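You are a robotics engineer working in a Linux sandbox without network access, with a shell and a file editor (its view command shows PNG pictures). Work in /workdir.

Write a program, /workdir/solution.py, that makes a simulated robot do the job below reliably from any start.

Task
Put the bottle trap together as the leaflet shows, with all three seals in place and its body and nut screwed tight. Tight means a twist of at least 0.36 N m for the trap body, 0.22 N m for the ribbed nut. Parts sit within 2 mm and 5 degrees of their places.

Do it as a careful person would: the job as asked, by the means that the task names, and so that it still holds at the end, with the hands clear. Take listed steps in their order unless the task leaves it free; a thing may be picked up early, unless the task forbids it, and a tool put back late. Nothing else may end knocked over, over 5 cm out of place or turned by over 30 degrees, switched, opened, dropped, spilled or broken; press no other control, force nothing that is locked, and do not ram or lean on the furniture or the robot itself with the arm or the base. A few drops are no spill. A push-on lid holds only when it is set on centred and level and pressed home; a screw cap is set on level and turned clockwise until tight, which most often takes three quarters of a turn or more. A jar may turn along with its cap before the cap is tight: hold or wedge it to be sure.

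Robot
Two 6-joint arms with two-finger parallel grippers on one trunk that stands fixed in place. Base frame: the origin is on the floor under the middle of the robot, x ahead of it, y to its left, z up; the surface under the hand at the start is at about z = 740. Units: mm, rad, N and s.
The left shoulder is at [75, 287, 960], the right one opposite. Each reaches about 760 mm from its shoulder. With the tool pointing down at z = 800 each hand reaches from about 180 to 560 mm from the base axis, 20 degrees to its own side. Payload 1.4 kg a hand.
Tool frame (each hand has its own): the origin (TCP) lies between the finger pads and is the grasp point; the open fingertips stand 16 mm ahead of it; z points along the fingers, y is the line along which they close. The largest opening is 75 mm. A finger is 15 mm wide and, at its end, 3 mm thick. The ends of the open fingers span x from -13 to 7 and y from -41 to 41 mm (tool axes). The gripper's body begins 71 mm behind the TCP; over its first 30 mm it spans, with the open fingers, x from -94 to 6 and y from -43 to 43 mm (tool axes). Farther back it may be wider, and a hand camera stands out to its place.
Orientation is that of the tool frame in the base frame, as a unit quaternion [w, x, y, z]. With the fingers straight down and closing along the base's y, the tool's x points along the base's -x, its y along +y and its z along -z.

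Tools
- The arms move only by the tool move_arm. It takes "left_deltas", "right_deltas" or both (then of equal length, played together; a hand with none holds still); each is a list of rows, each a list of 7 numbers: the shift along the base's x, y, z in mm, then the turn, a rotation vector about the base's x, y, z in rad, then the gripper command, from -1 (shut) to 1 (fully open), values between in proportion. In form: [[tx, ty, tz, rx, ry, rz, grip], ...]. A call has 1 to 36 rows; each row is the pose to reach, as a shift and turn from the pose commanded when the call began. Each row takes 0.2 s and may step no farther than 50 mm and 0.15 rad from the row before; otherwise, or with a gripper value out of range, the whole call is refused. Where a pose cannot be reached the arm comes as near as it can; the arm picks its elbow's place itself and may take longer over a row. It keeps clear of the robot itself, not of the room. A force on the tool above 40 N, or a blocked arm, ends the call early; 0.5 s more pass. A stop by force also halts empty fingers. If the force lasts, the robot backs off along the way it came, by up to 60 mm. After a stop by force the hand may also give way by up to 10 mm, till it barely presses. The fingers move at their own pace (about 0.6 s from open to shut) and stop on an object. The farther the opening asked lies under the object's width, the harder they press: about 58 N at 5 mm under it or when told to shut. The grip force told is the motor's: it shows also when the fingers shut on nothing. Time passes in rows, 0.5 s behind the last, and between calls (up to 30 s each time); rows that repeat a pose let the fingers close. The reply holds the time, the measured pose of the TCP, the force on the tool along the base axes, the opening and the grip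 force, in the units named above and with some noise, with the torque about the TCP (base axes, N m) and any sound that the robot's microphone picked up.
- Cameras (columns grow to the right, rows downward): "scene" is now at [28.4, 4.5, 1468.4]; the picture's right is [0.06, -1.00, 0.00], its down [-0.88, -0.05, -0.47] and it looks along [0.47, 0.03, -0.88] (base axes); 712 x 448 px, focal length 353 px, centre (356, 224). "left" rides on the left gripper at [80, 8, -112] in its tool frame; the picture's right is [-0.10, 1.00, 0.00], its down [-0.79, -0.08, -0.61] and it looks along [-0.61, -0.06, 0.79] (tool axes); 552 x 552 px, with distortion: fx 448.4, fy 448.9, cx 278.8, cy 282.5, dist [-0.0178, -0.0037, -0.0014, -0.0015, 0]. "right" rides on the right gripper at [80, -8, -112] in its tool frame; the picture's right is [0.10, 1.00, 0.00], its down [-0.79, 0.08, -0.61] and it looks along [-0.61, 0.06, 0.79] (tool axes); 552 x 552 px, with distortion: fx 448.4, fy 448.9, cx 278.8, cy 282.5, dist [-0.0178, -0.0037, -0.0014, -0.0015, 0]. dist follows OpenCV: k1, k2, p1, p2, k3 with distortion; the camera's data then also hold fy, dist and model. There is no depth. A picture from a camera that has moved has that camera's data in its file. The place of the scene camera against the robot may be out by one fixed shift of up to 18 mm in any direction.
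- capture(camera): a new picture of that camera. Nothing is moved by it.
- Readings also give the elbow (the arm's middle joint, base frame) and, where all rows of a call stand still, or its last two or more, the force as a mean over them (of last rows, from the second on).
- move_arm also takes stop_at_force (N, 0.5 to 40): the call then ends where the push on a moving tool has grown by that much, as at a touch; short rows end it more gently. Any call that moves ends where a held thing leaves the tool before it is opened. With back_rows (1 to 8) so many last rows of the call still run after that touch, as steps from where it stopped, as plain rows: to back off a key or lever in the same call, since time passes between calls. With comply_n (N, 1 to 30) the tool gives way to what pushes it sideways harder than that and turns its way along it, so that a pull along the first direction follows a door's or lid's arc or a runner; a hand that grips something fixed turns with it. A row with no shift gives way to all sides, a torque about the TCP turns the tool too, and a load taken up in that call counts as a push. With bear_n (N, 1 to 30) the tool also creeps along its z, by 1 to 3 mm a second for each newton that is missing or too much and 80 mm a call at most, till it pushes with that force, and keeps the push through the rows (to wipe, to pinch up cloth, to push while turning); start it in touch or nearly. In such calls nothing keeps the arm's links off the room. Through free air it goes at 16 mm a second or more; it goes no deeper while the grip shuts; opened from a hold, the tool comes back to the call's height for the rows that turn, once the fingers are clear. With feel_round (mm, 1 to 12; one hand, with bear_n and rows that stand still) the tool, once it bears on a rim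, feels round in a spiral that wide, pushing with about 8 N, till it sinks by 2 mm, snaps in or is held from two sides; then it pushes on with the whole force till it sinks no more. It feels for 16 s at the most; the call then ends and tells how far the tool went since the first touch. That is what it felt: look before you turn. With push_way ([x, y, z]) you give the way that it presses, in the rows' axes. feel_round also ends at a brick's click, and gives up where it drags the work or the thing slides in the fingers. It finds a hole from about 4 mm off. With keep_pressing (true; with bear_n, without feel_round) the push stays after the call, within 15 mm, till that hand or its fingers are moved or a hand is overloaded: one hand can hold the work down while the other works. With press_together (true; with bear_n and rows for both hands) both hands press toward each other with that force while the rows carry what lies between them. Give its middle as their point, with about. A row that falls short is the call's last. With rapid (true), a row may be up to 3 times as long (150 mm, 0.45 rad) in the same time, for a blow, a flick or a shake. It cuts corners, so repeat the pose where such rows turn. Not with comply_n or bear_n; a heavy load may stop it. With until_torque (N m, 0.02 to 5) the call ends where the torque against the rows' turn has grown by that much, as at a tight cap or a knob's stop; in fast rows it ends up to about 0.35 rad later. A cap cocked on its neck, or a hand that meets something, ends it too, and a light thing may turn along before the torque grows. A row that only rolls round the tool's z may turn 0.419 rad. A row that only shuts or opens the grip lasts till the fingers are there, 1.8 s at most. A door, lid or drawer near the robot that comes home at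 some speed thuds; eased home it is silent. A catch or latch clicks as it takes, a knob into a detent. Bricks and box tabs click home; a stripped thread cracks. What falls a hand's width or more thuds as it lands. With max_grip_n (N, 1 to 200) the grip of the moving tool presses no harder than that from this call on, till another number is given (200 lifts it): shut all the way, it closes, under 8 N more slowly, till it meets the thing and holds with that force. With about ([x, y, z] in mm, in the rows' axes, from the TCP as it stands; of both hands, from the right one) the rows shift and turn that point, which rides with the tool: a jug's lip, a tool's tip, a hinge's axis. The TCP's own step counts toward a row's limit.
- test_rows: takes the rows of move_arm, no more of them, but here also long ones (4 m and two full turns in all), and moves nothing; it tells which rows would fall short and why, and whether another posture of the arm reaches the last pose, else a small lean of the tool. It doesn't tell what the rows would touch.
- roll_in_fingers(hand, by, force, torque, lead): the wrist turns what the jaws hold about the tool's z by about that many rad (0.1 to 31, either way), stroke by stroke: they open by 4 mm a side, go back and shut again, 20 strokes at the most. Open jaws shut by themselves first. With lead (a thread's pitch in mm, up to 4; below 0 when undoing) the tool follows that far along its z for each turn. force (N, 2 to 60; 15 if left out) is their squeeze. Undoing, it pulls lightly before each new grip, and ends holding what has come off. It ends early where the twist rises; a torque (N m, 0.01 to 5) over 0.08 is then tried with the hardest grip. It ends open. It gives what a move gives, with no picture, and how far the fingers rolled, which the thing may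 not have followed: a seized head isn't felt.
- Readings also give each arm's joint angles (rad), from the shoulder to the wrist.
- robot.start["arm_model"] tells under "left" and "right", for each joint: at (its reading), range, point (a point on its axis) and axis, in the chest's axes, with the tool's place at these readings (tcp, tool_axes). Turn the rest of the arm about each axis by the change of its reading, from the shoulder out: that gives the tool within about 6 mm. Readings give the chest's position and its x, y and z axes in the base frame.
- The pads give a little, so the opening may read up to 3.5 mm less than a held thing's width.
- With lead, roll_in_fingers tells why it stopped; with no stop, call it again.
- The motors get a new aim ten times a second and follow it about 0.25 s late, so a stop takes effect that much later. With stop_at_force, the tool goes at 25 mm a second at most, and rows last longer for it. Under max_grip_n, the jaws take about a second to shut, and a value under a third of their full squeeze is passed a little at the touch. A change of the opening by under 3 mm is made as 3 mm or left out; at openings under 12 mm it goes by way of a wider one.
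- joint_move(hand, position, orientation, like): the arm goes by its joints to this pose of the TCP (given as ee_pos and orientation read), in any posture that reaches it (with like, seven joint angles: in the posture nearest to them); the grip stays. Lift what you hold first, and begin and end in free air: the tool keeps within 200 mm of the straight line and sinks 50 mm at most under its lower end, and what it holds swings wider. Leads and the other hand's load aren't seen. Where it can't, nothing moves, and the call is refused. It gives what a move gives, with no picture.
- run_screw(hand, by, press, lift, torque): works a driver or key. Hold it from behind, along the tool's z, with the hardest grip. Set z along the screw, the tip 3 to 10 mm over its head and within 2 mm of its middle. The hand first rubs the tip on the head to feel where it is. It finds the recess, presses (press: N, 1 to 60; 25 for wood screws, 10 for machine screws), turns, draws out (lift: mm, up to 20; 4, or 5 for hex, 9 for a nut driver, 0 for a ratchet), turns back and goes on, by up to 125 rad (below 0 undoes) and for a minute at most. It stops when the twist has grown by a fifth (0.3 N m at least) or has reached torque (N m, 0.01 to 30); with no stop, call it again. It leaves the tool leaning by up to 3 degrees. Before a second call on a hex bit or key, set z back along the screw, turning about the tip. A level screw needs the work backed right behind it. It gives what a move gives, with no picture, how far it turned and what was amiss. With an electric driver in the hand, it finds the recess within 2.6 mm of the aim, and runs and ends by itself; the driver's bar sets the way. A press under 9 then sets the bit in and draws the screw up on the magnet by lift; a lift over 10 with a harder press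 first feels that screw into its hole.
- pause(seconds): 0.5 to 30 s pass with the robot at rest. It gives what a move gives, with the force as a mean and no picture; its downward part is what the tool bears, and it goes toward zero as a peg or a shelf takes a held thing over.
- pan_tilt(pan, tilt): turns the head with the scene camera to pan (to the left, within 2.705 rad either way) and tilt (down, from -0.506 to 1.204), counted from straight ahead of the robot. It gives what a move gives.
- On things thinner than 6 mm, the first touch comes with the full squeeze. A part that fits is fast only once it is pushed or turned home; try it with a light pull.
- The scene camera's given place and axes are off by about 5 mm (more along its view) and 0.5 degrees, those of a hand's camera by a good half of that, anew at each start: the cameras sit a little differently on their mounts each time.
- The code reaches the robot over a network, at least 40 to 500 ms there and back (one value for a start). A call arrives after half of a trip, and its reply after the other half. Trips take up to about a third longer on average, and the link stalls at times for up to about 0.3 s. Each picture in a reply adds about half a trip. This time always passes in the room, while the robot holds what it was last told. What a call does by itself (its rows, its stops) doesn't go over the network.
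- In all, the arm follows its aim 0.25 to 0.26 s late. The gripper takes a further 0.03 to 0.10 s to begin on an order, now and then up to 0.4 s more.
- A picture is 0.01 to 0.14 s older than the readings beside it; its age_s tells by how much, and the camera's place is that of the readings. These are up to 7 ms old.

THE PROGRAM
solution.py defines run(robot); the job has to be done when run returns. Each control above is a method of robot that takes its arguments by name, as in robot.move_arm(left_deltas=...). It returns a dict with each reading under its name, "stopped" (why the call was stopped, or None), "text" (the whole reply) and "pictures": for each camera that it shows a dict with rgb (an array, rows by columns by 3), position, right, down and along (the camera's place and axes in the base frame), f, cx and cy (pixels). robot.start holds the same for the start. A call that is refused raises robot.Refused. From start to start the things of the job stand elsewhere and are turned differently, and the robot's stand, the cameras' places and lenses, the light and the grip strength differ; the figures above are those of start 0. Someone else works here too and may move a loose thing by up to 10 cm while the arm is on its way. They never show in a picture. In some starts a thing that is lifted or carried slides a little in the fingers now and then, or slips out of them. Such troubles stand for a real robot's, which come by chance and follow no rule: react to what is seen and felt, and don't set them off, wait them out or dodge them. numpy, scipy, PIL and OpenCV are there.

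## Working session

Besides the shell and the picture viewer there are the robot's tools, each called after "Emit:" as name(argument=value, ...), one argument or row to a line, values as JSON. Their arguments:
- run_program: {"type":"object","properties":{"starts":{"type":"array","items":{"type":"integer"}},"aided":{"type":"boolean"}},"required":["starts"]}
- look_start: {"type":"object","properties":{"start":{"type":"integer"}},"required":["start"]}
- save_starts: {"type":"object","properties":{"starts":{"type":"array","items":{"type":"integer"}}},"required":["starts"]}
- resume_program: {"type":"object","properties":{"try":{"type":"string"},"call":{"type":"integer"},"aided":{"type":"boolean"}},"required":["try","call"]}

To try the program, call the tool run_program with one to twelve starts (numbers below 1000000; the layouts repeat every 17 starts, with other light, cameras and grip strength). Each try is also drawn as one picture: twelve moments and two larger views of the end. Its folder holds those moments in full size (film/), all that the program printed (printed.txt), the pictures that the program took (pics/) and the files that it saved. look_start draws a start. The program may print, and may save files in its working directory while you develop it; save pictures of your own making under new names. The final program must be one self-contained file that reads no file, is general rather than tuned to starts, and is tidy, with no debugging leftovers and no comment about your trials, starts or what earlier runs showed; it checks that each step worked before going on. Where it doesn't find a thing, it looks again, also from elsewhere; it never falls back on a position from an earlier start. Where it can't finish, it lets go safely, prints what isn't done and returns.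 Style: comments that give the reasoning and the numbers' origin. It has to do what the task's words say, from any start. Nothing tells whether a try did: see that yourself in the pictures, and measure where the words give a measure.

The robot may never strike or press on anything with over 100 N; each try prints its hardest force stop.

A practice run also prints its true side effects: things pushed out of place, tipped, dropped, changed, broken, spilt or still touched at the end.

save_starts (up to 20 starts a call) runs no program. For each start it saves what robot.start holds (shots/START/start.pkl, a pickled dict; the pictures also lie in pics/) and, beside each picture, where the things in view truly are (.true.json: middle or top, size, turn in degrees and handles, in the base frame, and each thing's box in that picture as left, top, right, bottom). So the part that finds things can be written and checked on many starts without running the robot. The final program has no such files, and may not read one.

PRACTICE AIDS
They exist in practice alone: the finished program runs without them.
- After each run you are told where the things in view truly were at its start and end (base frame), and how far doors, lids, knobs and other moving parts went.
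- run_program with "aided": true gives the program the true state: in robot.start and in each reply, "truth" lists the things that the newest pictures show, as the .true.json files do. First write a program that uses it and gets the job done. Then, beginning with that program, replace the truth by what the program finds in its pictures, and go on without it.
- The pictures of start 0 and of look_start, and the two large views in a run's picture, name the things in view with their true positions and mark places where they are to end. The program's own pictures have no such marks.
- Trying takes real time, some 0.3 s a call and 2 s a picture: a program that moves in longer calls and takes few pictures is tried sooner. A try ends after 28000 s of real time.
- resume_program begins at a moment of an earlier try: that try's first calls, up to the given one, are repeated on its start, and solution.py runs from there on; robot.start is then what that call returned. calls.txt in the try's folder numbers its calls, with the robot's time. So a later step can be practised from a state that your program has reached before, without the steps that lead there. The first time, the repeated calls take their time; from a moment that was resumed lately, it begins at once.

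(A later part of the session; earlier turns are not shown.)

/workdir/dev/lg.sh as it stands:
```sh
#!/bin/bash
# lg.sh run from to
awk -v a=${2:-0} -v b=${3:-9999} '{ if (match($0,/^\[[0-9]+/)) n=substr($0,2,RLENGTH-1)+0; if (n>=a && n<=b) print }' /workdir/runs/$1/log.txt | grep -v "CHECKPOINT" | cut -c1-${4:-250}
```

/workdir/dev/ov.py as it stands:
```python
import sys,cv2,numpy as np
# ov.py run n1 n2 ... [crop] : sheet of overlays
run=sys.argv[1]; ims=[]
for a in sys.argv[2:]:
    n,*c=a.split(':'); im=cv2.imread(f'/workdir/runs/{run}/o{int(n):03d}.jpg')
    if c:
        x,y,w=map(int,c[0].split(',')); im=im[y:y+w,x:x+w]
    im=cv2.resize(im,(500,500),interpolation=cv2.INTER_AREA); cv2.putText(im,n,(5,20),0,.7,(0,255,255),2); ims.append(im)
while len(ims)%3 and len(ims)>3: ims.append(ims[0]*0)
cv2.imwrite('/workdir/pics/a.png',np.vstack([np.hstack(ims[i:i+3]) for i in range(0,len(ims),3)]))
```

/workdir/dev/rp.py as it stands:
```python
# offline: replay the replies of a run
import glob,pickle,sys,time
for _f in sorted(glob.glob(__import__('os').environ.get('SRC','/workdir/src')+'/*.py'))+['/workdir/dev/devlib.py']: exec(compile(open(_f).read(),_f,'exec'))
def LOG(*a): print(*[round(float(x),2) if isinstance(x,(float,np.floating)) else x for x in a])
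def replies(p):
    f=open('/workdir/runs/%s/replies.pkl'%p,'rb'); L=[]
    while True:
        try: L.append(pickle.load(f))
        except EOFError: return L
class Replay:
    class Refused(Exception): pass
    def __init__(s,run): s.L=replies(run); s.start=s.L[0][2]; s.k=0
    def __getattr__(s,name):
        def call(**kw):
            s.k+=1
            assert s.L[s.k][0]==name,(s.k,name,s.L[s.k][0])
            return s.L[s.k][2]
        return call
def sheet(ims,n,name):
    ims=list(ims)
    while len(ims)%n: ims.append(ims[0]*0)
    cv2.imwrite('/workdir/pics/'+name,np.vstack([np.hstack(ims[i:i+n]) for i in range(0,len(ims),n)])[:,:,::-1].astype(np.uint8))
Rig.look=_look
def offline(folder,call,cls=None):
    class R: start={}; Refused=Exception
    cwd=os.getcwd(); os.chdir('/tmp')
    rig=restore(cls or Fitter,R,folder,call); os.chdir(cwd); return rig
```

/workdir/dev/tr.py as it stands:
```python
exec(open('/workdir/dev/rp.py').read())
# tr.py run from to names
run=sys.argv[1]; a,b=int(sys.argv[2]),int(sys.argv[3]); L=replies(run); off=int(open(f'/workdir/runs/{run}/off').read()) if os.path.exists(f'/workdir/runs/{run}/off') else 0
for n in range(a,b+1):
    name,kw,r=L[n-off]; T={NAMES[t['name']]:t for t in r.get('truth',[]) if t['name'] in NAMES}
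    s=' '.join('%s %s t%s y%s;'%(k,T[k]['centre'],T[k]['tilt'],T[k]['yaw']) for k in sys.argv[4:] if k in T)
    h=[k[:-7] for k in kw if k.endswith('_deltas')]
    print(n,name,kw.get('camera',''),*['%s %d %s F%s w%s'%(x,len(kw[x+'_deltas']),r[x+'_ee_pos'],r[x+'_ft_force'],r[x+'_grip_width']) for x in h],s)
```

```bash
cd /workdir; cat src/c_vision.py
```

```text
# ---------------------------------------------------------------------------------------------------------------
# Fitting a shape's edges to a picture.

class Picture:
    """A picture without lens distortion, with the layers in which each paint stands out."""
    BINS = 8  # edge directions per half turn

    def __init__(self, data):
        self.f, self.centre = data["f"], np.array([data["cx"], data["cy"]]) - 0.5
        rgb = data["rgb"].astype(np.float32)
        if "dist" in data:
            given = np.array([[self.f, 0, self.centre[0]], [0, data["fy"], self.centre[1]], [0, 0, 1]])
            ideal = np.array([[self.f, 0, self.centre[0]], [0, self.f, self.centre[1]], [0, 0, 1]])
            maps = cv2.initUndistortRectifyMap(given, np.array(data["dist"]), None, ideal, rgb.shape[1::-1],
                                               cv2.CV_32FC1)
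            rgb = cv2.remap(rgb, *maps, cv2.INTER_CUBIC, borderMode=cv2.BORDER_REPLICATE)
        self.rgb = np.maximum(cv2.GaussianBlur(rgb, (0, 0), 0.7), 0)
        self.size = np.array(rgb.shape[1::-1])
        self.free = np.zeros(rgb.shape[:2], np.uint8)
        self.free[6:-6, 6:-6] = 1
        self.slopes, self.maps, self.small = {}, {}, None

    def coarse(self):
        """A copy at half size, in which edges are found from farther off."""
        if self.small is None:
            self.small = copy.copy(self)
            self.small.f, self.small.centre, self.small.size = self.f / 2, self.centre / 2 - 0.25, self.size // 2
            self.small.rgb = cv2.resize(self.rgb, tuple(self.small.size), interpolation=cv2.INTER_AREA)
            self.small.free, self.small.slopes, self.small.maps = self.free[::2, ::2], {}, {}
        return self.small

    def project(self, points):
        return self.f * points[..., :2] / np.maximum(points[..., 2:], 1.0) + self.centre

    def cover(self, points, margin):
        """Leave out what the hull of these points (camera axes) hides, and a margin in pixels round it."""
        points = points[points[:, 2] > 5]
        if len(points) > 2:
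            hull = cv2.convexHull(np.clip(self.project(points), -9000, 9000).round().astype(np.int32))
            cv2.fillConvexPoly(self.free, hull, 0)
            cv2.polylines(self.free, [hull], True, 0, 2 * margin)

    def shows(self, pixels):
        u, v = np.moveaxis(np.clip(pixels.round(), 0, self.size - 1).astype(int), -1, 0)
        return self.free[v, u] > 0

    def slope(self, paint):
        """The gradient that points into a thing of this paint, relative to the brightness there, and the size
        at which it counts half: three times the picture's grain, and no less than a step of about 4 %."""
        if paint not in self.slopes:
            r, g, b = np.moveaxis(self.rgb, -1, 0)
            grey = (r + 2 * g + b) / 4
            level = cv2.GaussianBlur(grey, (0, 0), 2.0) + 25
            layers = {"plain": [grey, r - b], "black": [-r], "light": [g], "red": [r - 1.5 * g], "blue": [b - r],
                      "wood": [np.log((r + 8) / (b + 8)) * 100]}[paint]
            slopes = [np.dstack([cv2.Sobel(layer, cv2.CV_32F, 1 - k, k) / 8 for k in (0, 1)]) for layer in layers]
            slope = slopes[0]
            if len(slopes) > 1:  # add a change of colour to one of brightness, whichever way they point
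                slope = slope + slopes[1] * np.sign(np.sum(slope * slopes[1], axis=2, keepdims=True)) * 0.7
            slope = slope / (100 if paint == "wood" else level[..., None])
            least = {"plain": 0.012, "black": 0.04, "light": 0.025, "red": 0.04, "blue": 0.04, "wood": 0.05}[paint]
            self.slopes[paint] = slope, max(least, 3 * float(np.median(np.abs(slope[::5, ::5]))))
        return self.slopes[paint]

    def edge_map(self, paint):
        """Per direction, how clearly (in %) an edge runs within about 2 pixels, less what is usual round there."""
        if paint not in self.maps:
            slope, half = self.slope(paint)
            size = np.hypot(slope[..., 0], slope[..., 1])
            clear = size ** 2 / (size ** 2 + (1.5 * half) ** 2)
            layers = []
            for a in np.arange(self.BINS if paint == "plain" else 2 * self.BINS) * np.pi / self.BINS:
                facing = (slope @ np.float32([np.cos(a), np.sin(a)])) / (size + 1e-6)
                facing = np.abs(facing) if paint == "plain" else facing
                layer = clear * np.clip((facing - 0.88) / 0.09, 0, 1)
                layer = cv2.GaussianBlur(cv2.dilate(cv2.blur(layer, (2, 2)), np.ones((3, 3))), (0, 0), 1.2)
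                layers.append(np.int8(100 * (layer - 0.6 * cv2.blur(layer, (21, 21))) * self.free))
            self.maps[paint] = np.array(layers)
        return self.maps[paint]

    def support(self, pixels, inward, paints):
        """The edge map's value for each edge point; pixels may have further axes in front."""
        u, v = (np.clip(pixels[..., k] + 0.5, 0, self.size[k] - 1).astype(np.int32) for k in (0, 1))
        bins = np.round(np.arctan2(inward[:, 1], inward[:, 0]) * self.BINS / np.pi).astype(int)
        result = np.zeros(u.shape, np.float32)
        for paint in set(paints):
            mine, layers = paints == paint, self.edge_map(paint)
            result[..., mine] = layers[bins[mine] % len(layers), v[..., mine], u[..., mine]]
        return result / 100

    def peaks(self, pixels, inward, paints, reach):
        """Offsets along each normal at which an edge of the same direction crosses it, and how clear they are."""
        offsets = np.arange(-reach - 1, reach + 2, 1.0)
        along = inward[:, ::-1] * [1, -1]
        clear = np.zeros((len(pixels), len(offsets)))
        for paint in set(paints):
            mine = paints == paint
            slope, half = self.slope(paint)
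            across = sideways = 0
            for shift in (-1.5, 0, 1.5):
                at = ((pixels + shift * along)[mine, None] + offsets[:, None] * inward[mine, None]).astype(np.float32)
                found = cv2.remap(slope, at[..., 0], at[..., 1], cv2.INTER_LINEAR)
                normal = np.sum(found * inward[mine, None], axis=2)
                across = across + (np.abs(normal) if paint == "plain" else normal) / 3
                sideways = sideways + np.abs(np.sum(found * along[mine, None], axis=2)) / 3
            clear[mine] = np.where(across > 1.5 * sideways, across, 0) / half
        before, here, after = clear[:, :-2], clear[:, 1:-1], clear[:, 2:]
        fine = 0.5 * (before - after) / np.minimum(before - 2 * here + after, -1e-6)
        weight = np.where((here > before) & (here >= after), here ** 2 / (here ** 2 + 1), 0)
        best = np.argsort(-weight, axis=1)[:, :4]
        return (np.take_along_axis(offsets[1:-1] + np.clip(fine, -0.5, 0.5), best, axis=1),
                np.take_along_axis(weight, best, axis=1))


@functools.lru_cache(maxsize=600)
def edges_from(shape, direction, distance, focal_length):
    """Edges hardly change with the eye's place, so they are worked out once for each rounded one."""
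    return shape.edges(unit(np.array(direction, float)) * distance, max(1.0, 4 * distance / focal_length))


class Outline:
    """A shape's visible edges in a picture at pose T (camera axes), and how they move when T is nudged."""

    def __init__(self, picture, shape, T, blockers=(), rough=False):
        eye = inv(T)[:3, 3]
        distance = 400.0 if rough else 1.08 ** round(np.log(np.linalg.norm(eye)) / np.log(1.08))
        rows, paints = edges_from(shape, tuple(np.round(unit(eye) * (5 if rough else 30))), distance, round(picture.f))
        self.whole = len(rows)
        points = moved(T, rows[:, 0])
        keep = points[:, 2] > 30
        if not rough:
            keep &= picture.shows(picture.project(points))
        for other, place in blockers:
            nearest = np.linalg.norm(np.cross(unit(points), place[:3, 3]), axis=1)
            test = keep & (nearest < other.reach)
            if test.any():
                keep[test] = ~other.cuts(moved(inv(place), points[test] - 0.7 * unit(points[test])), inv(place)[None, :3, 3])
        self.rows, self.paints, points = rows[keep], paints[keep], points[keep]
        self.pixels = picture.project(points)
        lens = np.zeros((len(points), 2, 3))
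        lens[:, 0, 0] = lens[:, 1, 1] = 1
        lens[:, :, 2] = -points[:, :2] / points[:, 2:]
        lens = (lens * picture.f / points[:, 2:, None]) @ T[:3, :3]
        self.flow = np.concatenate([lens, np.cross(self.rows[:, :1], lens)], axis=2)
        tangent, outward = (np.einsum("nij,nj->ni", lens, self.rows[:, k]) for k in (1, 2))
        self.inward = unit(tangent[:, ::-1] * [1, -1])
        self.inward[np.sum(self.inward * outward, axis=1) > 0] *= -1
        self.rate = np.einsum("ni,nij->nj", self.inward, self.flow)
        self.lengthwise = np.abs(self.rows[:, 1, 2]) > 0.5


def balanced(values, lengthwise):
    """The mean over a part's edge points, marked down if only its sides or only its rims fit, as straight lines do."""
    mean = values.mean(axis=-1)
    if min(lengthwise.mean(), 1 - lengthwise.mean()) < 0.1:
        return mean
    return 0.5 * mean + 0.5 * np.minimum(values[..., lengthwise].mean(axis=-1), values[..., ~lengthwise].mean(axis=-1))


class Fit:
    """A shape's pose in camera axes, fitted to the picture from a start, under a Gaussian prior."""
    PIXEL_NOISE = 0.8  # of one edge point; twice what is seen, because neighbours err alike

    def __init__(self, picture, shape, start, prior, spread, blockers=(), rounds=(6, 4, 3)):
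        self.pose, self.quality, self.likeness, self.count, self.share = start, 0.0, 0.0, 0, 0.0
        self.info, self.pull, self.surprise = np.zeros((6, 6)), np.zeros(6), 0.0
        prior_info = np.linalg.inv(spread)
        for reach in rounds:
            outline = Outline(picture, shape, self.pose, blockers)
            self.count, self.share = len(outline.pixels), len(outline.pixels) / max(outline.whole, 1)
            if self.count < 12:
                self.quality = self.likeness = 0.0
                return
            offsets, clear = picture.peaks(outline.pixels, outline.inward, outline.paints, reach)
            home, d = gap(self.pose, prior), np.zeros(6)
            # Soft assignment of edges, with a tolerance that shrinks; 0.15 stands for "no edge here".
            for tolerance in np.geomspace(reach / 2, 0.8, 8):
                belief = clear * np.exp(-0.5 * ((offsets - (outline.rate @ d)[:, None]) / tolerance) ** 2)
                total = belief.sum(axis=1)
                target, weight = np.sum(belief * offsets, axis=1) / (total + 1e-9), total / (total + 0.15)
                weighted = outline.rate.T * weight / max(self.PIXEL_NOISE, tolerance) ** 2
                self.info = weighted @ outline.rate
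                d = np.linalg.solve(self.info + prior_info, weighted @ target + prior_info @ home)
            self.pull = weighted @ (target - outline.rate @ d)
            self.pose = self.pose @ nudge(d)
            self.quality = float(belief.max(axis=1).mean())
        # Bare wood inside the outline speaks against it: there red is over twice blue, on the plastic it is not.
        inside = np.clip(outline.pixels + 3 * outline.inward, 0, picture.size - 1).astype(int)
        red, _, blue = picture.rgb[inside[:, 1], inside[:, 0]].T
        wood = np.mean((red > 2 * blue + 8) & (outline.paints == "plain"))
        self.likeness = float(balanced(belief.max(axis=1), outline.lengthwise) * min(1, 1.25 - wood))
        home = gap(self.pose, prior)
        self.surprise = float(home @ prior_info @ home)


def match(picture, shape, prior, spread, blockers=()):
    """The best Fit within a prior. Where that leaves the edges several pixels of play, poses drawn from it are
    first tried against the edge maps, and the best ones bred, so that the fit starts at the right edges."""
    outline = Outline(picture, shape, prior, blockers)
    starts = [prior]
    if len(outline.pixels) >= 12:
        few = slice(None, None, len(outline.pixels) // 150 + 1)
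        flow, root = outline.flow[few], np.linalg.cholesky(spread)
        play = np.sqrt(np.mean(np.sum((flow @ root) ** 2, axis=(1, 2))))
        if play > 1.5:
            random = np.random.default_rng(0)
            draws = 1.3 * random.standard_normal((int(np.clip(12 * play ** 2, 400, 8000)), 6))
            for scatter in (6, 3, 1.5, 0):
                pixels = outline.pixels[few] + np.moveaxis(flow @ root @ draws.T, 2, 0)
                score = picture.support(pixels, outline.inward[few], outline.paints[few]).mean(axis=1)
                draws = draws[np.argsort(0.004 * np.sum(draws ** 2, axis=1) - score)[:40]]
                if scatter:
                    children = np.repeat(draws, 20, axis=0)
                    draws = np.vstack([draws, children + min(0.7, scatter / play) * random.standard_normal(children.shape)])
            chosen = [np.zeros(6)]
            for draw in draws:
                apart = [np.sqrt(np.mean((outline.rate @ root @ (draw - other)) ** 2)) for other in chosen]
                if min(apart) > 2 and len(chosen) < 4:
                    chosen.append(draw)
            starts = [prior @ nudge(root @ draw) for draw in chosen]
    fits = [Fit(picture, shape, start, prior, spread, blockers) for start in starts]
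    most = max(fit.count for fit in fits) + 1
    return max(fits, key=lambda fit: fit.quality * np.sqrt(fit.count / most) - 0.003 * fit.surprise)
```

```bash
cd /workdir; grep -h "lifted" runs/03[23]*/log.txt | cut -c1-80; dev/lg.sh 033_start50 225 245 400; dev/lg.sh 033_start54 245 275 400;  dev/lg.sh 033_start54 400 415 400
```

```text
[110 194/317] lifted body 42 0.78 0.18
[255 460/690] lifted nut 43 0.78 0.16
[127 246/384] lifted body 42 0.76 0.22
[364 632/928] lifted nut 43 0.78 0.12
[94 232/332] lifted body 43 0.72 0.19
[257 585/780] lifted nut 43 0.73 0.2
[126 271/368] lifted body 42 0.77 0.22
[271 572/762] lifted nut 42 0.85 0.24
[103 221/352] lifted body 42 0.72 0.24
[276 540/783] lifted nut 42 0.65 0.22
[124 250/360] lifted body 42 0.72 0.19
[292 561/772] lifted nut 43 0.72 0.22
[125 266/383] lifted body 42 0.74 0.22
[279 574/805] lifted nut 43 0.77 0.72
[111 206/350] lifted body 42 0.78 0.24
[115 231/366] lifted body 42 0.79 0.23
[262 527/892] lifted nut 42 0.71 0.22
[103 203/324] lifted body 42 0.61 0.2
[245 468/795] lifted nut 43 0.49 0.16
[118 219/339] lifted body 43 0.78 0.2
[355 620/985] lifted nut 42 0.67 0.34
[112 210/328] lifted body 42 0.62 0.68
[142 262/426] lifted body 42 0.76 0.39
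[312 541/888] lifted nut 42 0.83 0.72
[123 260/406] lifted body 42 0.66 0.65
[343 719/1127] lifted nut 42 0.82 0.2
[112 211/346] lifted body 42 0.76 0.36
[260 510/851] lifted nut 42 0.86 0.78
[225 408/711] looks [('body', [0.67, 0.57]), ('cone', [0.8, 0.9])]
[225 408/711] end cone 1.02 0.3
[225 408/711] align cone [-0.9 -0.2 44.2] [-1.  -0.2] [1.2 0.4]
[231 414/721] looks [('body', [0.71, 0.57]), ('cone', [0.81, 0.84])]
[231 414/721] end cone 0.86 0.29
[231 414/721] align cone [ 0.3 -0.8 44.4] [ 0.3 -0.8] [-0.4  0.1]
[234 416/727] looks [('body', [0.7, 0.56]), ('cone', [0.84, 0.85])]
[234 416/727] end cone 0.6 0.28
[234 416/727] align cone [ 0.1 -0.6 46.1] [ 0.1 -0.6] [-0.2  0.3]
[239 422/735] looks [('body', [0.65, 0.52]), ('cone', [0.94, 0.93])]
[239 422/735] seat cone 0.94 [ 0.8  0.2 -0.4] [0.4 0.2]
[239 422/735] TRUTH cup [411, 53, 777] t0 @239; seal [410, 54, 794] t0 @239; tube [411, 53, 825] t0 @239; cone [411, 53, 877] t0 @239; pipe [235, -35, 791] t0 @239; washer [292, -192, 761] t0 @239; body [424, 53, 836] t0 @239; nut [201, -241, 758] t20 @239;
[239 422/736] relay nut -5.96 -5.96 left [415.8 203.7 759.1] [0. 0. 1.]
[239 422/736] plan nut -5.96 left tilt 165.0
[239 422/736] TROUBLE Stuck('no hand can take the nut to its place') False
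[239 422/736] TRUTH cup [411, 53, 777] t0 @239; seal [410, 54, 794] t0 @239; tube [411, 53, 825] t0 @239; cone [411, 53, 877] t0 @239; pipe [235, -35, 791] t0 @239; washer [292, -192, 761] t0 @239; body [424, 53, 836] t0 @239; nut [201, -241, 758] t20 @239;
[240 426/739] relay nut -5.96 -5.96 left [415.8 203.7 759.1] [0. 0. 1.]
[240 426/739] plan nut -5.96 left tilt 165.0
[240 426/739] TROUBLE Stuck('no hand can take the nut to its place') False
[240 426/739] TRUTH cup [411, 53, 777] t0 @240; seal [410, 54, 794] t0 @240; tube [411, 53, 825] t0 @240; cone [411, 53, 877] t0 @240; pipe [235, -35, 791] t0 @240; washer [292, -192, 761] t0 @240; body [424, 53, 836] t0 @240; nut [201, -241, 758] t20 @240;
[241 428/741] TRUTH cup [411, 53, 777] t0 @241; seal [410, 54, 794] t0 @241; tube [411, 53, 825] t0 @241; cone [411, 53, 877] t0 @241; pipe [235, -35, 791] t0 @241; washer [292, -192, 761] t0 @241; body [424, 53, 836] t0 @241; nut [201, -241, 758] t20 @241;
[241 428/741] TRUTH cup [411, 53, 777] t0 @241; seal [410, 54, 794] t0 @241; tube [411, 53, 825] t0 @241; cone [411, 53, 877] t0 @241; pipe [235, -35, 791] t0 @241; washer [292, -192, 761] t0 @241; body [424, 53, 836] t0 @241; nut [201, -241, 758] t20 @241;
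[241 428/742] relay nut -5.96 -5.96 left [415.8 203.7 759.1] [0. 0. 1.]
[241 428/742] plan nut -5.96 left tilt 165.0
[241 428/742] TROUBLE Stuck('no hand can take the nut to its place') False
[241 428/742] TRUTH cup [411, 53, 777] t0 @241; seal [410, 54, 794] t0 @241; tube [411, 53, 825] t0 @241; cone [411, 53, 877] t0 @241; pipe [235, -35, 791] t0 @241; washer [292, -192, 761] t0 @241; body [424, 53, 836] t0 @241; nut [201, -241, 758] t20 @241;
[242 431/745] relay nut -5.96 -5.96 left [415.8 203.7 759.1] [0. 0. 1.]
[242 431/745] plan nut -5.96 left tilt 165.0
[242 431/745] TROUBLE Stuck('no hand can take the nut to its place') False
[242 431/745] TRUTH cup [411, 53, 777] t0 @242; seal [410, 54, 794] t0 @242; tube [411, 53, 825] t0 @242; cone [411, 53, 877] t0 @242; pipe [235, -35, 791] t0 @242; washer [292, -192, 761] t0 @242; body [424, 53, 836] t0 @242; nut [201, -241, 758] t20 @242;
[243 433/746] TRUTH cup [411, 53, 777] t0 @243; seal [410, 54, 794] t0 @243; tube [411, 53, 825] t0 @243; cone [411, 53, 877] t0 @243; pipe [235, -35, 791] t0 @243; washer [292, -192, 761] t0 @243; body [424, 53, 836] t0 @243; nut [201, -241, 758] t20 @243;
[243 433/746] TRUTH cup [411, 53, 777] t0 @243; seal [410, 54, 794] t0 @243; tube [411, 53, 825] t0 @243; cone [411, 53, 877] t0 @243; pipe [235, -35, 791] t0 @243; washer [292, -192, 761] t0 @243; body [424, 53, 836] t0 @243; nut [201, -241, 758] t20 @243;
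[243 433/748] relay nut -5.96 -5.96 left [415.8 203.7 759.1] [0. 0. 1.]
[243 433/748] plan nut -5.96 left tilt 165.0
[243 433/748] TROUBLE Stuck('no hand can take the nut to its place') False
[243 433/748] TRUTH cup [411, 53, 777] t0 @243; seal [410, 54, 794] t0 @243; tube [411, 53, 825] t0 @243; cone [411, 53, 877] t0 @243; pipe [235, -35, 791] t0 @243; washer [292, -192, 761] t0 @243; body [424, 53, 836] t0 @243; nut [201, -241, 758] t20 @243;
[244 436/750] relay nut -5.96 -5.96 left [415.8 203.7 759.1] [0. 0. 1.]
[244 436/750] plan nut -5.96 left tilt 165.0
[244 436/750] TROUBLE Stuck('no hand can take the nut to its place') False
[244 436/750] TRUTH cup [411, 53, 777] t0 @244; seal [410, 54, 794] t0 @244; tube [411, 53, 825] t0 @244; cone [411, 53, 877] t0 @244; pipe [235, -35, 791] t0 @244; washer [292, -192, 761] t0 @244; body [424, 53, 836] t0 @244; nut [201, -241, 758] t20 @244;
[245 438/751] TRUTH cup [411, 53, 777] t0 @245; seal [410, 54, 794] t0 @245; tube [411, 53, 825] t0 @245; cone [411, 53, 877] t0 @245; pipe [235, -35, 791] t0 @245; washer [292, -192, 761] t0 @245; body [424, 53, 836] t0 @245; nut [201, -241, 758] t20 @245;
[245 438/751] TRUTH cup [411, 53, 777] t0 @245; seal [410, 54, 794] t0 @245; tube [411, 53, 825] t0 @245; cone [411, 53, 877] t0 @245; pipe [235, -35, 791] t0 @245; washer [292, -192, 761] t0 @245; body [424, 53, 836] t0 @245; nut [201, -241, 758] t20 @245;
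[245 438/752] relay nut -5.96 -5.96 left [415.8 203.7 759.1] [0. 0. 1.]
[245 438/752] plan nut -5.96 left tilt 165.0
[245 438/752] TROUBLE Stuck('no hand can take the nut to its place') False
[245 438/752] TRUTH cup [411, 53, 777] t0 @245; seal [410, 54, 794] t0 @245; tube [411, 53, 825] t0 @245; cone [411, 53, 877] t0 @245; pipe [235, -35, 791] t0 @245; washer [292, -192, 761] t0 @245; body [424, 53, 836] t0 @245; nut [201, -241, 758] t20 @245;
Traceback (most recent call last):
  File "solution.py", line 2330, in guarded
    try: f(*a,**k)
         ~^^^^^^^^
  File "solution.py", line 2327, in job
    rig.work(); print('undone',rig.undone())
    ~~~~~~~~^^
  File "solution.py", line 2221, in work
    in_a_row = 0 if self.attempt(self.advance) else in_a_row + 1
                    ~~~~~~~~~~~~^^^^^^^^^^^^^^
  File "solution.py", line 2324, in attempt
    if self.troubles>self.most: raise SystemExit('too many troubles')
                                ^^^^^^^^^^^^^^^^^^^^^^^^^^^^^^^^^^^^^
SystemExit: too many troubles

[246 454/756] held cone 0.93 [-0.5  0.4 -1.1 -1.6  0.  -0.1]
[246 454/756] carry cone 0.96
[250 462/771] looks [('body', [0.67, 0.67]), ('cone', [0.83, 0.92])]
[250 462/771] end cone 1.44 0.44
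[250 462/771] align cone [ 1.4 -0.1 65.3] [ 1.4 -0.1] [-0.5  0.5]
[254 467/778] looks [('body', [0.65, 0.63]), ('cone', [0.88, 0.88])]
[254 467/778] end cone 0.7 0.42
[254 467/778] align cone [ 0.5  0.5 49.9] [0.5 0.5] [-0.2 -0.3]
[255 470/780] lower cone 41.27 [-0.1  0.2 42. ] [0.1 0.  1. ]
[260 474/788] looks [('body', [0.71, 0.67]), ('cone', [0.0, 0.0])]
[260 474/788] seat cone 0 [ 6.9 -0.2  0.3] [ 0. -0.]
[260 474/788] TROUBLE Stuck('the cone is not where it was') False
[260 474/788] TRUTH cup [411, 80, 777] t0 @260; seal [410, 81, 794] t0 @260; tube [410, 80, 825] t0 @260; cone [413, 79, 928] t0 @260; pipe [204, -35, 755] t90 @260; washer [346, -135, 761] t0 @260; body [398, 83, 836] t0 @260; nut [529, 15, 759] t0 @260;
[263 479/793] snapshot [ 19.2 -31.5  15. ] 370 44 left
[265 482/797] snapshot [-101.9   46.8   15. ] 370 17 left
[267 485/801] snapshot [ 100.3 -110.4   15. ] 370 3 right
[269 487/804] snapshot [97.5 89.6 15. ] 370 1 right
[271 489/808] snapshot [-143.   126.2   15. ] 370 0 left
[273 493/813] snapshot [-280. -120.   15.] 370 203 left
   TEXT 274 ['heard: thud']
[275 495/817] snapshot [-200.  120.   15.] 370 177 left
[401 732/1271] looks [('cup', [0.81, 0.73]), ('nut', [None, 0.52])]
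[401 732/1271] home nut [ 0.  -0.3 36.9]
[401 732/1271] TRUTH cup [384, -63, 915] t55 @401; seal [374, -54, 926] t55 @401; tube [354, -37, 942] t55 @401; cone [322, -8, 972] t55 @401; pipe [204, -35, 755] t90 @401; washer [346, -135, 761] t0 @401; body [358, -24, 954] t55 @401; nut [324, -10, 971] t55 @401;
[401 732/1276] site [387.3  23.7 777. ] [152.2] 16 20 2.85
[401 732/1276] carry nut 1.0
[410 752/1313] set down nut 0.6 [ -1.5   2.6  -0.1  -0.1  -0.2 -84.9]
[410 752/1313] TRUTH cup [394, 33, 777] t0 @410; seal [395, 33, 794] t0 @410; tube [394, 33, 825] t0 @410; cone [393, 33, 877] t0 @410; pipe [204, -35, 755] t90 @410; washer [346, -135, 761] t0 @410; body [396, 46, 836] t0 @410; nut [394, 33, 875] t0 @410;
[410 752/1315] relay pipe -1.82 -1.82 left [410.4 263.5 791.3] [0. 0. 1.]
[410 752/1315] plan pipe -1.82 left tilt 165.0
[410 752/1315] TROUBLE Stuck('no hand can take the pipe to its place') False
[410 752/1315] TRUTH cup [394, 33, 777] t0 @410; seal [395, 33, 794] t0 @410; tube [394, 33, 825] t0 @410; cone [393, 33, 877] t0 @410; pipe [204, -35, 755] t90 @410; washer [346, -135, 761] t0 @410; body [396, 46, 836] t0 @410; nut [394, 33, 875] t0 @410;
[411 756/1320] relay pipe -1.82 -1.82 left [410.4 263.5 791.3] [0. 0. 1.]
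[411 756/1320] plan pipe -1.82 left tilt 165.0
[411 756/1320] TROUBLE Stuck('no hand can take the pipe to its place') False
[411 756/1320] TRUTH cup [394, 33, 777] t0 @411; seal [395, 33, 794] t0 @411; tube [394, 33, 825] t0 @411; cone [393, 33, 877] t0 @411; pipe [204, -35, 755] t90 @411; washer [346, -135, 761] t0 @411; body [396, 46, 836] t0 @411; nut [394, 33, 875] t0 @411;
[412 760/1322] TRUTH cup [394, 33, 777] t0 @412; seal [395, 33, 794] t0 @412; tube [394, 33, 825] t0 @412; cone [393, 33, 877] t0 @412; pipe [204, -35, 755] t90 @412; washer [346, -135, 761] t0 @412; body [396, 46, 836] t0 @412; nut [394, 33, 875] t0 @412;
[412 760/1329] site [386.2  26.7 776.6] [154.6] 20 20 3.14
[412 760/1329] TRUTH cup [394, 33, 777] t0 @412; seal [395, 33, 794] t0 @412; tube [394, 33, 825] t0 @412; cone [393, 33, 877] t0 @412; pipe [204, -35, 755] t90 @412; washer [346, -135, 761] t0 @412; body [396, 46, 836] t0 @412; nut [394, 33, 875] t0 @412;
[412 760/1331] relay pipe -1.82 -1.82 left [410.4 263.5 791.3] [0. 0. 1.]
[412 760/1331] plan pipe -1.82 left tilt 165.0
[412 760/1331] TROUBLE Stuck('no hand can take the pipe to its place') False
[412 760/1331] TRUTH cup [394, 33, 777] t0 @412; seal [395, 33, 794] t0 @412; tube [394, 33, 825] t0 @412; cone [393, 33, 877] t0 @412; pipe [204, -35, 755] t90 @412; washer [346, -135, 761] t0 @412; body [396, 46, 836] t0 @412; nut [394, 33, 875] t0 @412;
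[413 771/1339] relay pipe -1.82 -1.82 left [410.4 263.5 791.3] [0. 0. 1.]
[413 771/1339] plan pipe -1.82 left tilt 165.0
[413 771/1339] TROUBLE Stuck('no hand can take the pipe to its place') False
[413 771/1339] TRUTH cup [394, 33, 777] t0 @413; seal [395, 33, 794] t0 @413; tube [394, 33, 825] t0 @413; cone [393, 33, 877] t0 @413; pipe [204, -35, 755] t90 @413; washer [346, -135, 761] t0 @413; body [396, 46, 836] t0 @413; nut [394, 33, 875] t0 @413;
[414 775/1342] TRUTH cup [394, 33, 777] t0 @414; seal [395, 33, 794] t0 @414; tube [394, 33, 825] t0 @414; cone [393, 33, 877] t0 @414; pipe [204, -35, 755] t90 @414; washer [346, -135, 761] t0 @414; body [396, 46, 836] t0 @414; nut [394, 33, 875] t0 @414;
[414 775/1348] site [386.1  26.7 776.5] [154.6] 20 20 3.14
[414 775/1348] TRUTH cup [394, 33, 777] t0 @414; seal [395, 33, 794] t0 @414; tube [394, 33, 825] t0 @414; cone [393, 33, 877] t0 @414; pipe [204, -35, 755] t90 @414; washer [346, -135, 761] t0 @414; body [396, 46, 836] t0 @414; nut [394, 33, 875] t0 @414;
[414 775/1351] relay pipe -1.82 -1.82 left [410.4 263.5 791.3] [0. 0. 1.]
[414 775/1351] plan pipe -1.82 left tilt 165.0
[414 775/1351] TROUBLE Stuck('no hand can take the pipe to its place') False
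[414 775/1351] TRUTH cup [394, 33, 777] t0 @414; seal [395, 33, 794] t0 @414; tube [394, 33, 825] t0 @414; cone [393, 33, 877] t0 @414; pipe [204, -35, 755] t90 @414; washer [346, -135, 761] t0 @414; body [396, 46, 836] t0 @414; nut [394, 33, 875] t0 @414;
[415 786/1359] relay pipe -1.82 -1.82 left [410.4 263.5 791.3] [0. 0. 1.]
[415 786/1359] plan pipe -1.82 left tilt 165.0
[415 786/1359] TROUBLE Stuck('no hand can take the pipe to its place') False
[415 786/1359] TRUTH cup [394, 33, 777] t0 @415; seal [395, 33, 794] t0 @415; tube [394, 33, 825] t0 @415; cone [393, 33, 877] t0 @415; pipe [204, -35, 755] t90 @415; washer [346, -135, 761] t0 @415; body [396, 46, 836] t0 @415; nut [394, 33, 875] t0 @415;
Traceback (most recent call last):
  File "solution.py", line 2330, in guarded
    try: f(*a,**k)
         ~^^^^^^^^
  File "solution.py", line 2327, in job
    rig.work(); print('undone',rig.undone())
    ~~~~~~~~^^
  File "solution.py", line 2221, in work
    in_a_row = 0 if self.attempt(self.advance) else in_a_row + 1
                    ~~~~~~~~~~~~^^^^^^^^^^^^^^
  File "solution.py", line 2324, in attempt
    if self.troubles>self.most: raise SystemExit('too many troubles')
                                ^^^^^^^^^^^^^^^^^^^^^^^^^^^^^^^^^^^^^
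SystemExit: too many troubles
```

```bash
cd /workdir; python dev/tr.py 033_start54 250 275 cone; ls runs/033_start54/ | head -20; ls runs/033_start54/film; python dev/ov.py 033_start54 253 254 259 260
```

```text
250 capture left cone [402.0, 81.0, 903.0] t1 y-15.0;
251 move_arm  left 4 [383.8, 81.0, 907.7] F[0.0, -0.8, 1.1] w5.5 cone [403.0, 81.0, 888.0] t0 y-15.0;
252 move_arm  left 4 [383.9, 81.2, 906.2] F[-0.6, 0.1, 0.9] w5.5 cone [403.0, 81.0, 887.0] t0 y-15.0;
253 capture right cone [403.0, 81.0, 887.0] t0 y-15.0;
254 capture left cone [403.0, 81.0, 887.0] t0 y-15.0;
255 move_arm  left 4 [384.4, 81.3, 898.2] F[0.1, 0.0, 1.0] w5.5 cone [404.0, 81.0, 879.0] t0 y-15.0;
256 move_arm  left 2 [384.5, 81.7, 898.3] F[-6.0, 2.2, -1.2] w5.5 cone [404.0, 81.0, 879.0] t0 y-15.0;
257 move_arm  left 1 [384.1, 80.8, 898.5] F[0.7, 0.3, 0.2] w21.5 cone [412.0, 80.0, 879.0] t0 y-14.0;
258 move_arm  left 7 [385.8, 81.4, 947.5] F[-5.0, 2.6, -3.3] w21.5 cone [413.0, 79.0, 928.0] t0 y-14.0;
259 capture right cone [413.0, 79.0, 928.0] t0 y-14.0;
260 capture left cone [413.0, 79.0, 928.0] t0 y-14.0;
261 pause  cone [413.0, 79.0, 928.0] t1 y-14.0;
262 move_arm  left 6 [337.2, 42.9, 1002.4] F[-2.2, 2.3, -2.3] w21.5 cone [360.0, 29.0, 985.0] t14 y-34.0;
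263 capture left cone [360.0, 29.0, 985.0] t14 y-34.0;
264 move_arm  left 7 [406.8, 183.8, 998.6] F[0.1, -0.2, -0.2] w21.5 cone [431.0, 168.0, 985.0] t20 y-25.0;
265 capture left cone [431.0, 168.0, 985.0] t20 y-25.0;
266 move_arm  right 9 [260.7, -44.9, 997.7] F[0.9, 0.1, 0.1] w75.0 cone [431.0, 168.0, 985.0] t20 y-25.0;
267 capture right cone [431.0, 168.0, 985.0] t20 y-25.0;
268 move_arm  right 7 [396.8, -56.2, 986.8] F[-0.8, -0.7, 0.4] w75.0 cone [431.0, 168.0, 985.0] t20 y-25.0;
269 capture right cone [431.0, 168.0, 985.0] t20 y-25.0;
270 move_arm  left 5 [481.7, 212.4, 999.6] F[6.5, 1.0, 2.5] w21.5 cone [510.0, 206.0, 986.0] t20 y-5.0;
271 capture left cone [510.0, 206.0, 986.0] t20 y-5.0;
272 move_arm  left 10 [235.3, 324.9, 999.7] F[2.9, -0.2, 4.0] w21.5 cone [263.0, 335.0, 986.0] t20 y35.0;
273 capture left cone [263.0, 335.0, 986.0] t20 y35.0;
274 move_arm  left 7 [415.5, 288.8, 979.1] F[-3.3, -2.8, -2.3] w21.5 cone [372.0, 314.0, 754.0] t0 y119.0;
275 capture left cone [372.0, 314.0, 754.0] t0 y119.0;
calls.txt
cp003.pkl
cp034.pkl
cp050.pkl
cp072.pkl
cp105.pkl
cp118.pkl
cp164.pkl
cp172.pkl
cp237.pkl
cp260.pkl
cp277.pkl
cp308.pkl
cp342.pkl
cp356.pkl
cp401.pkl
cp410.pkl
cp411.pkl
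cp412.pkl
cp413.pkl
00_0s.png
01_29s.png
02_71s.png
03_100s.png
04_130s.png
05_168s.png
06_249s.png
07_317s.png
08_396s.png
09_493s.png
10_692s.png
11_786s.png
```

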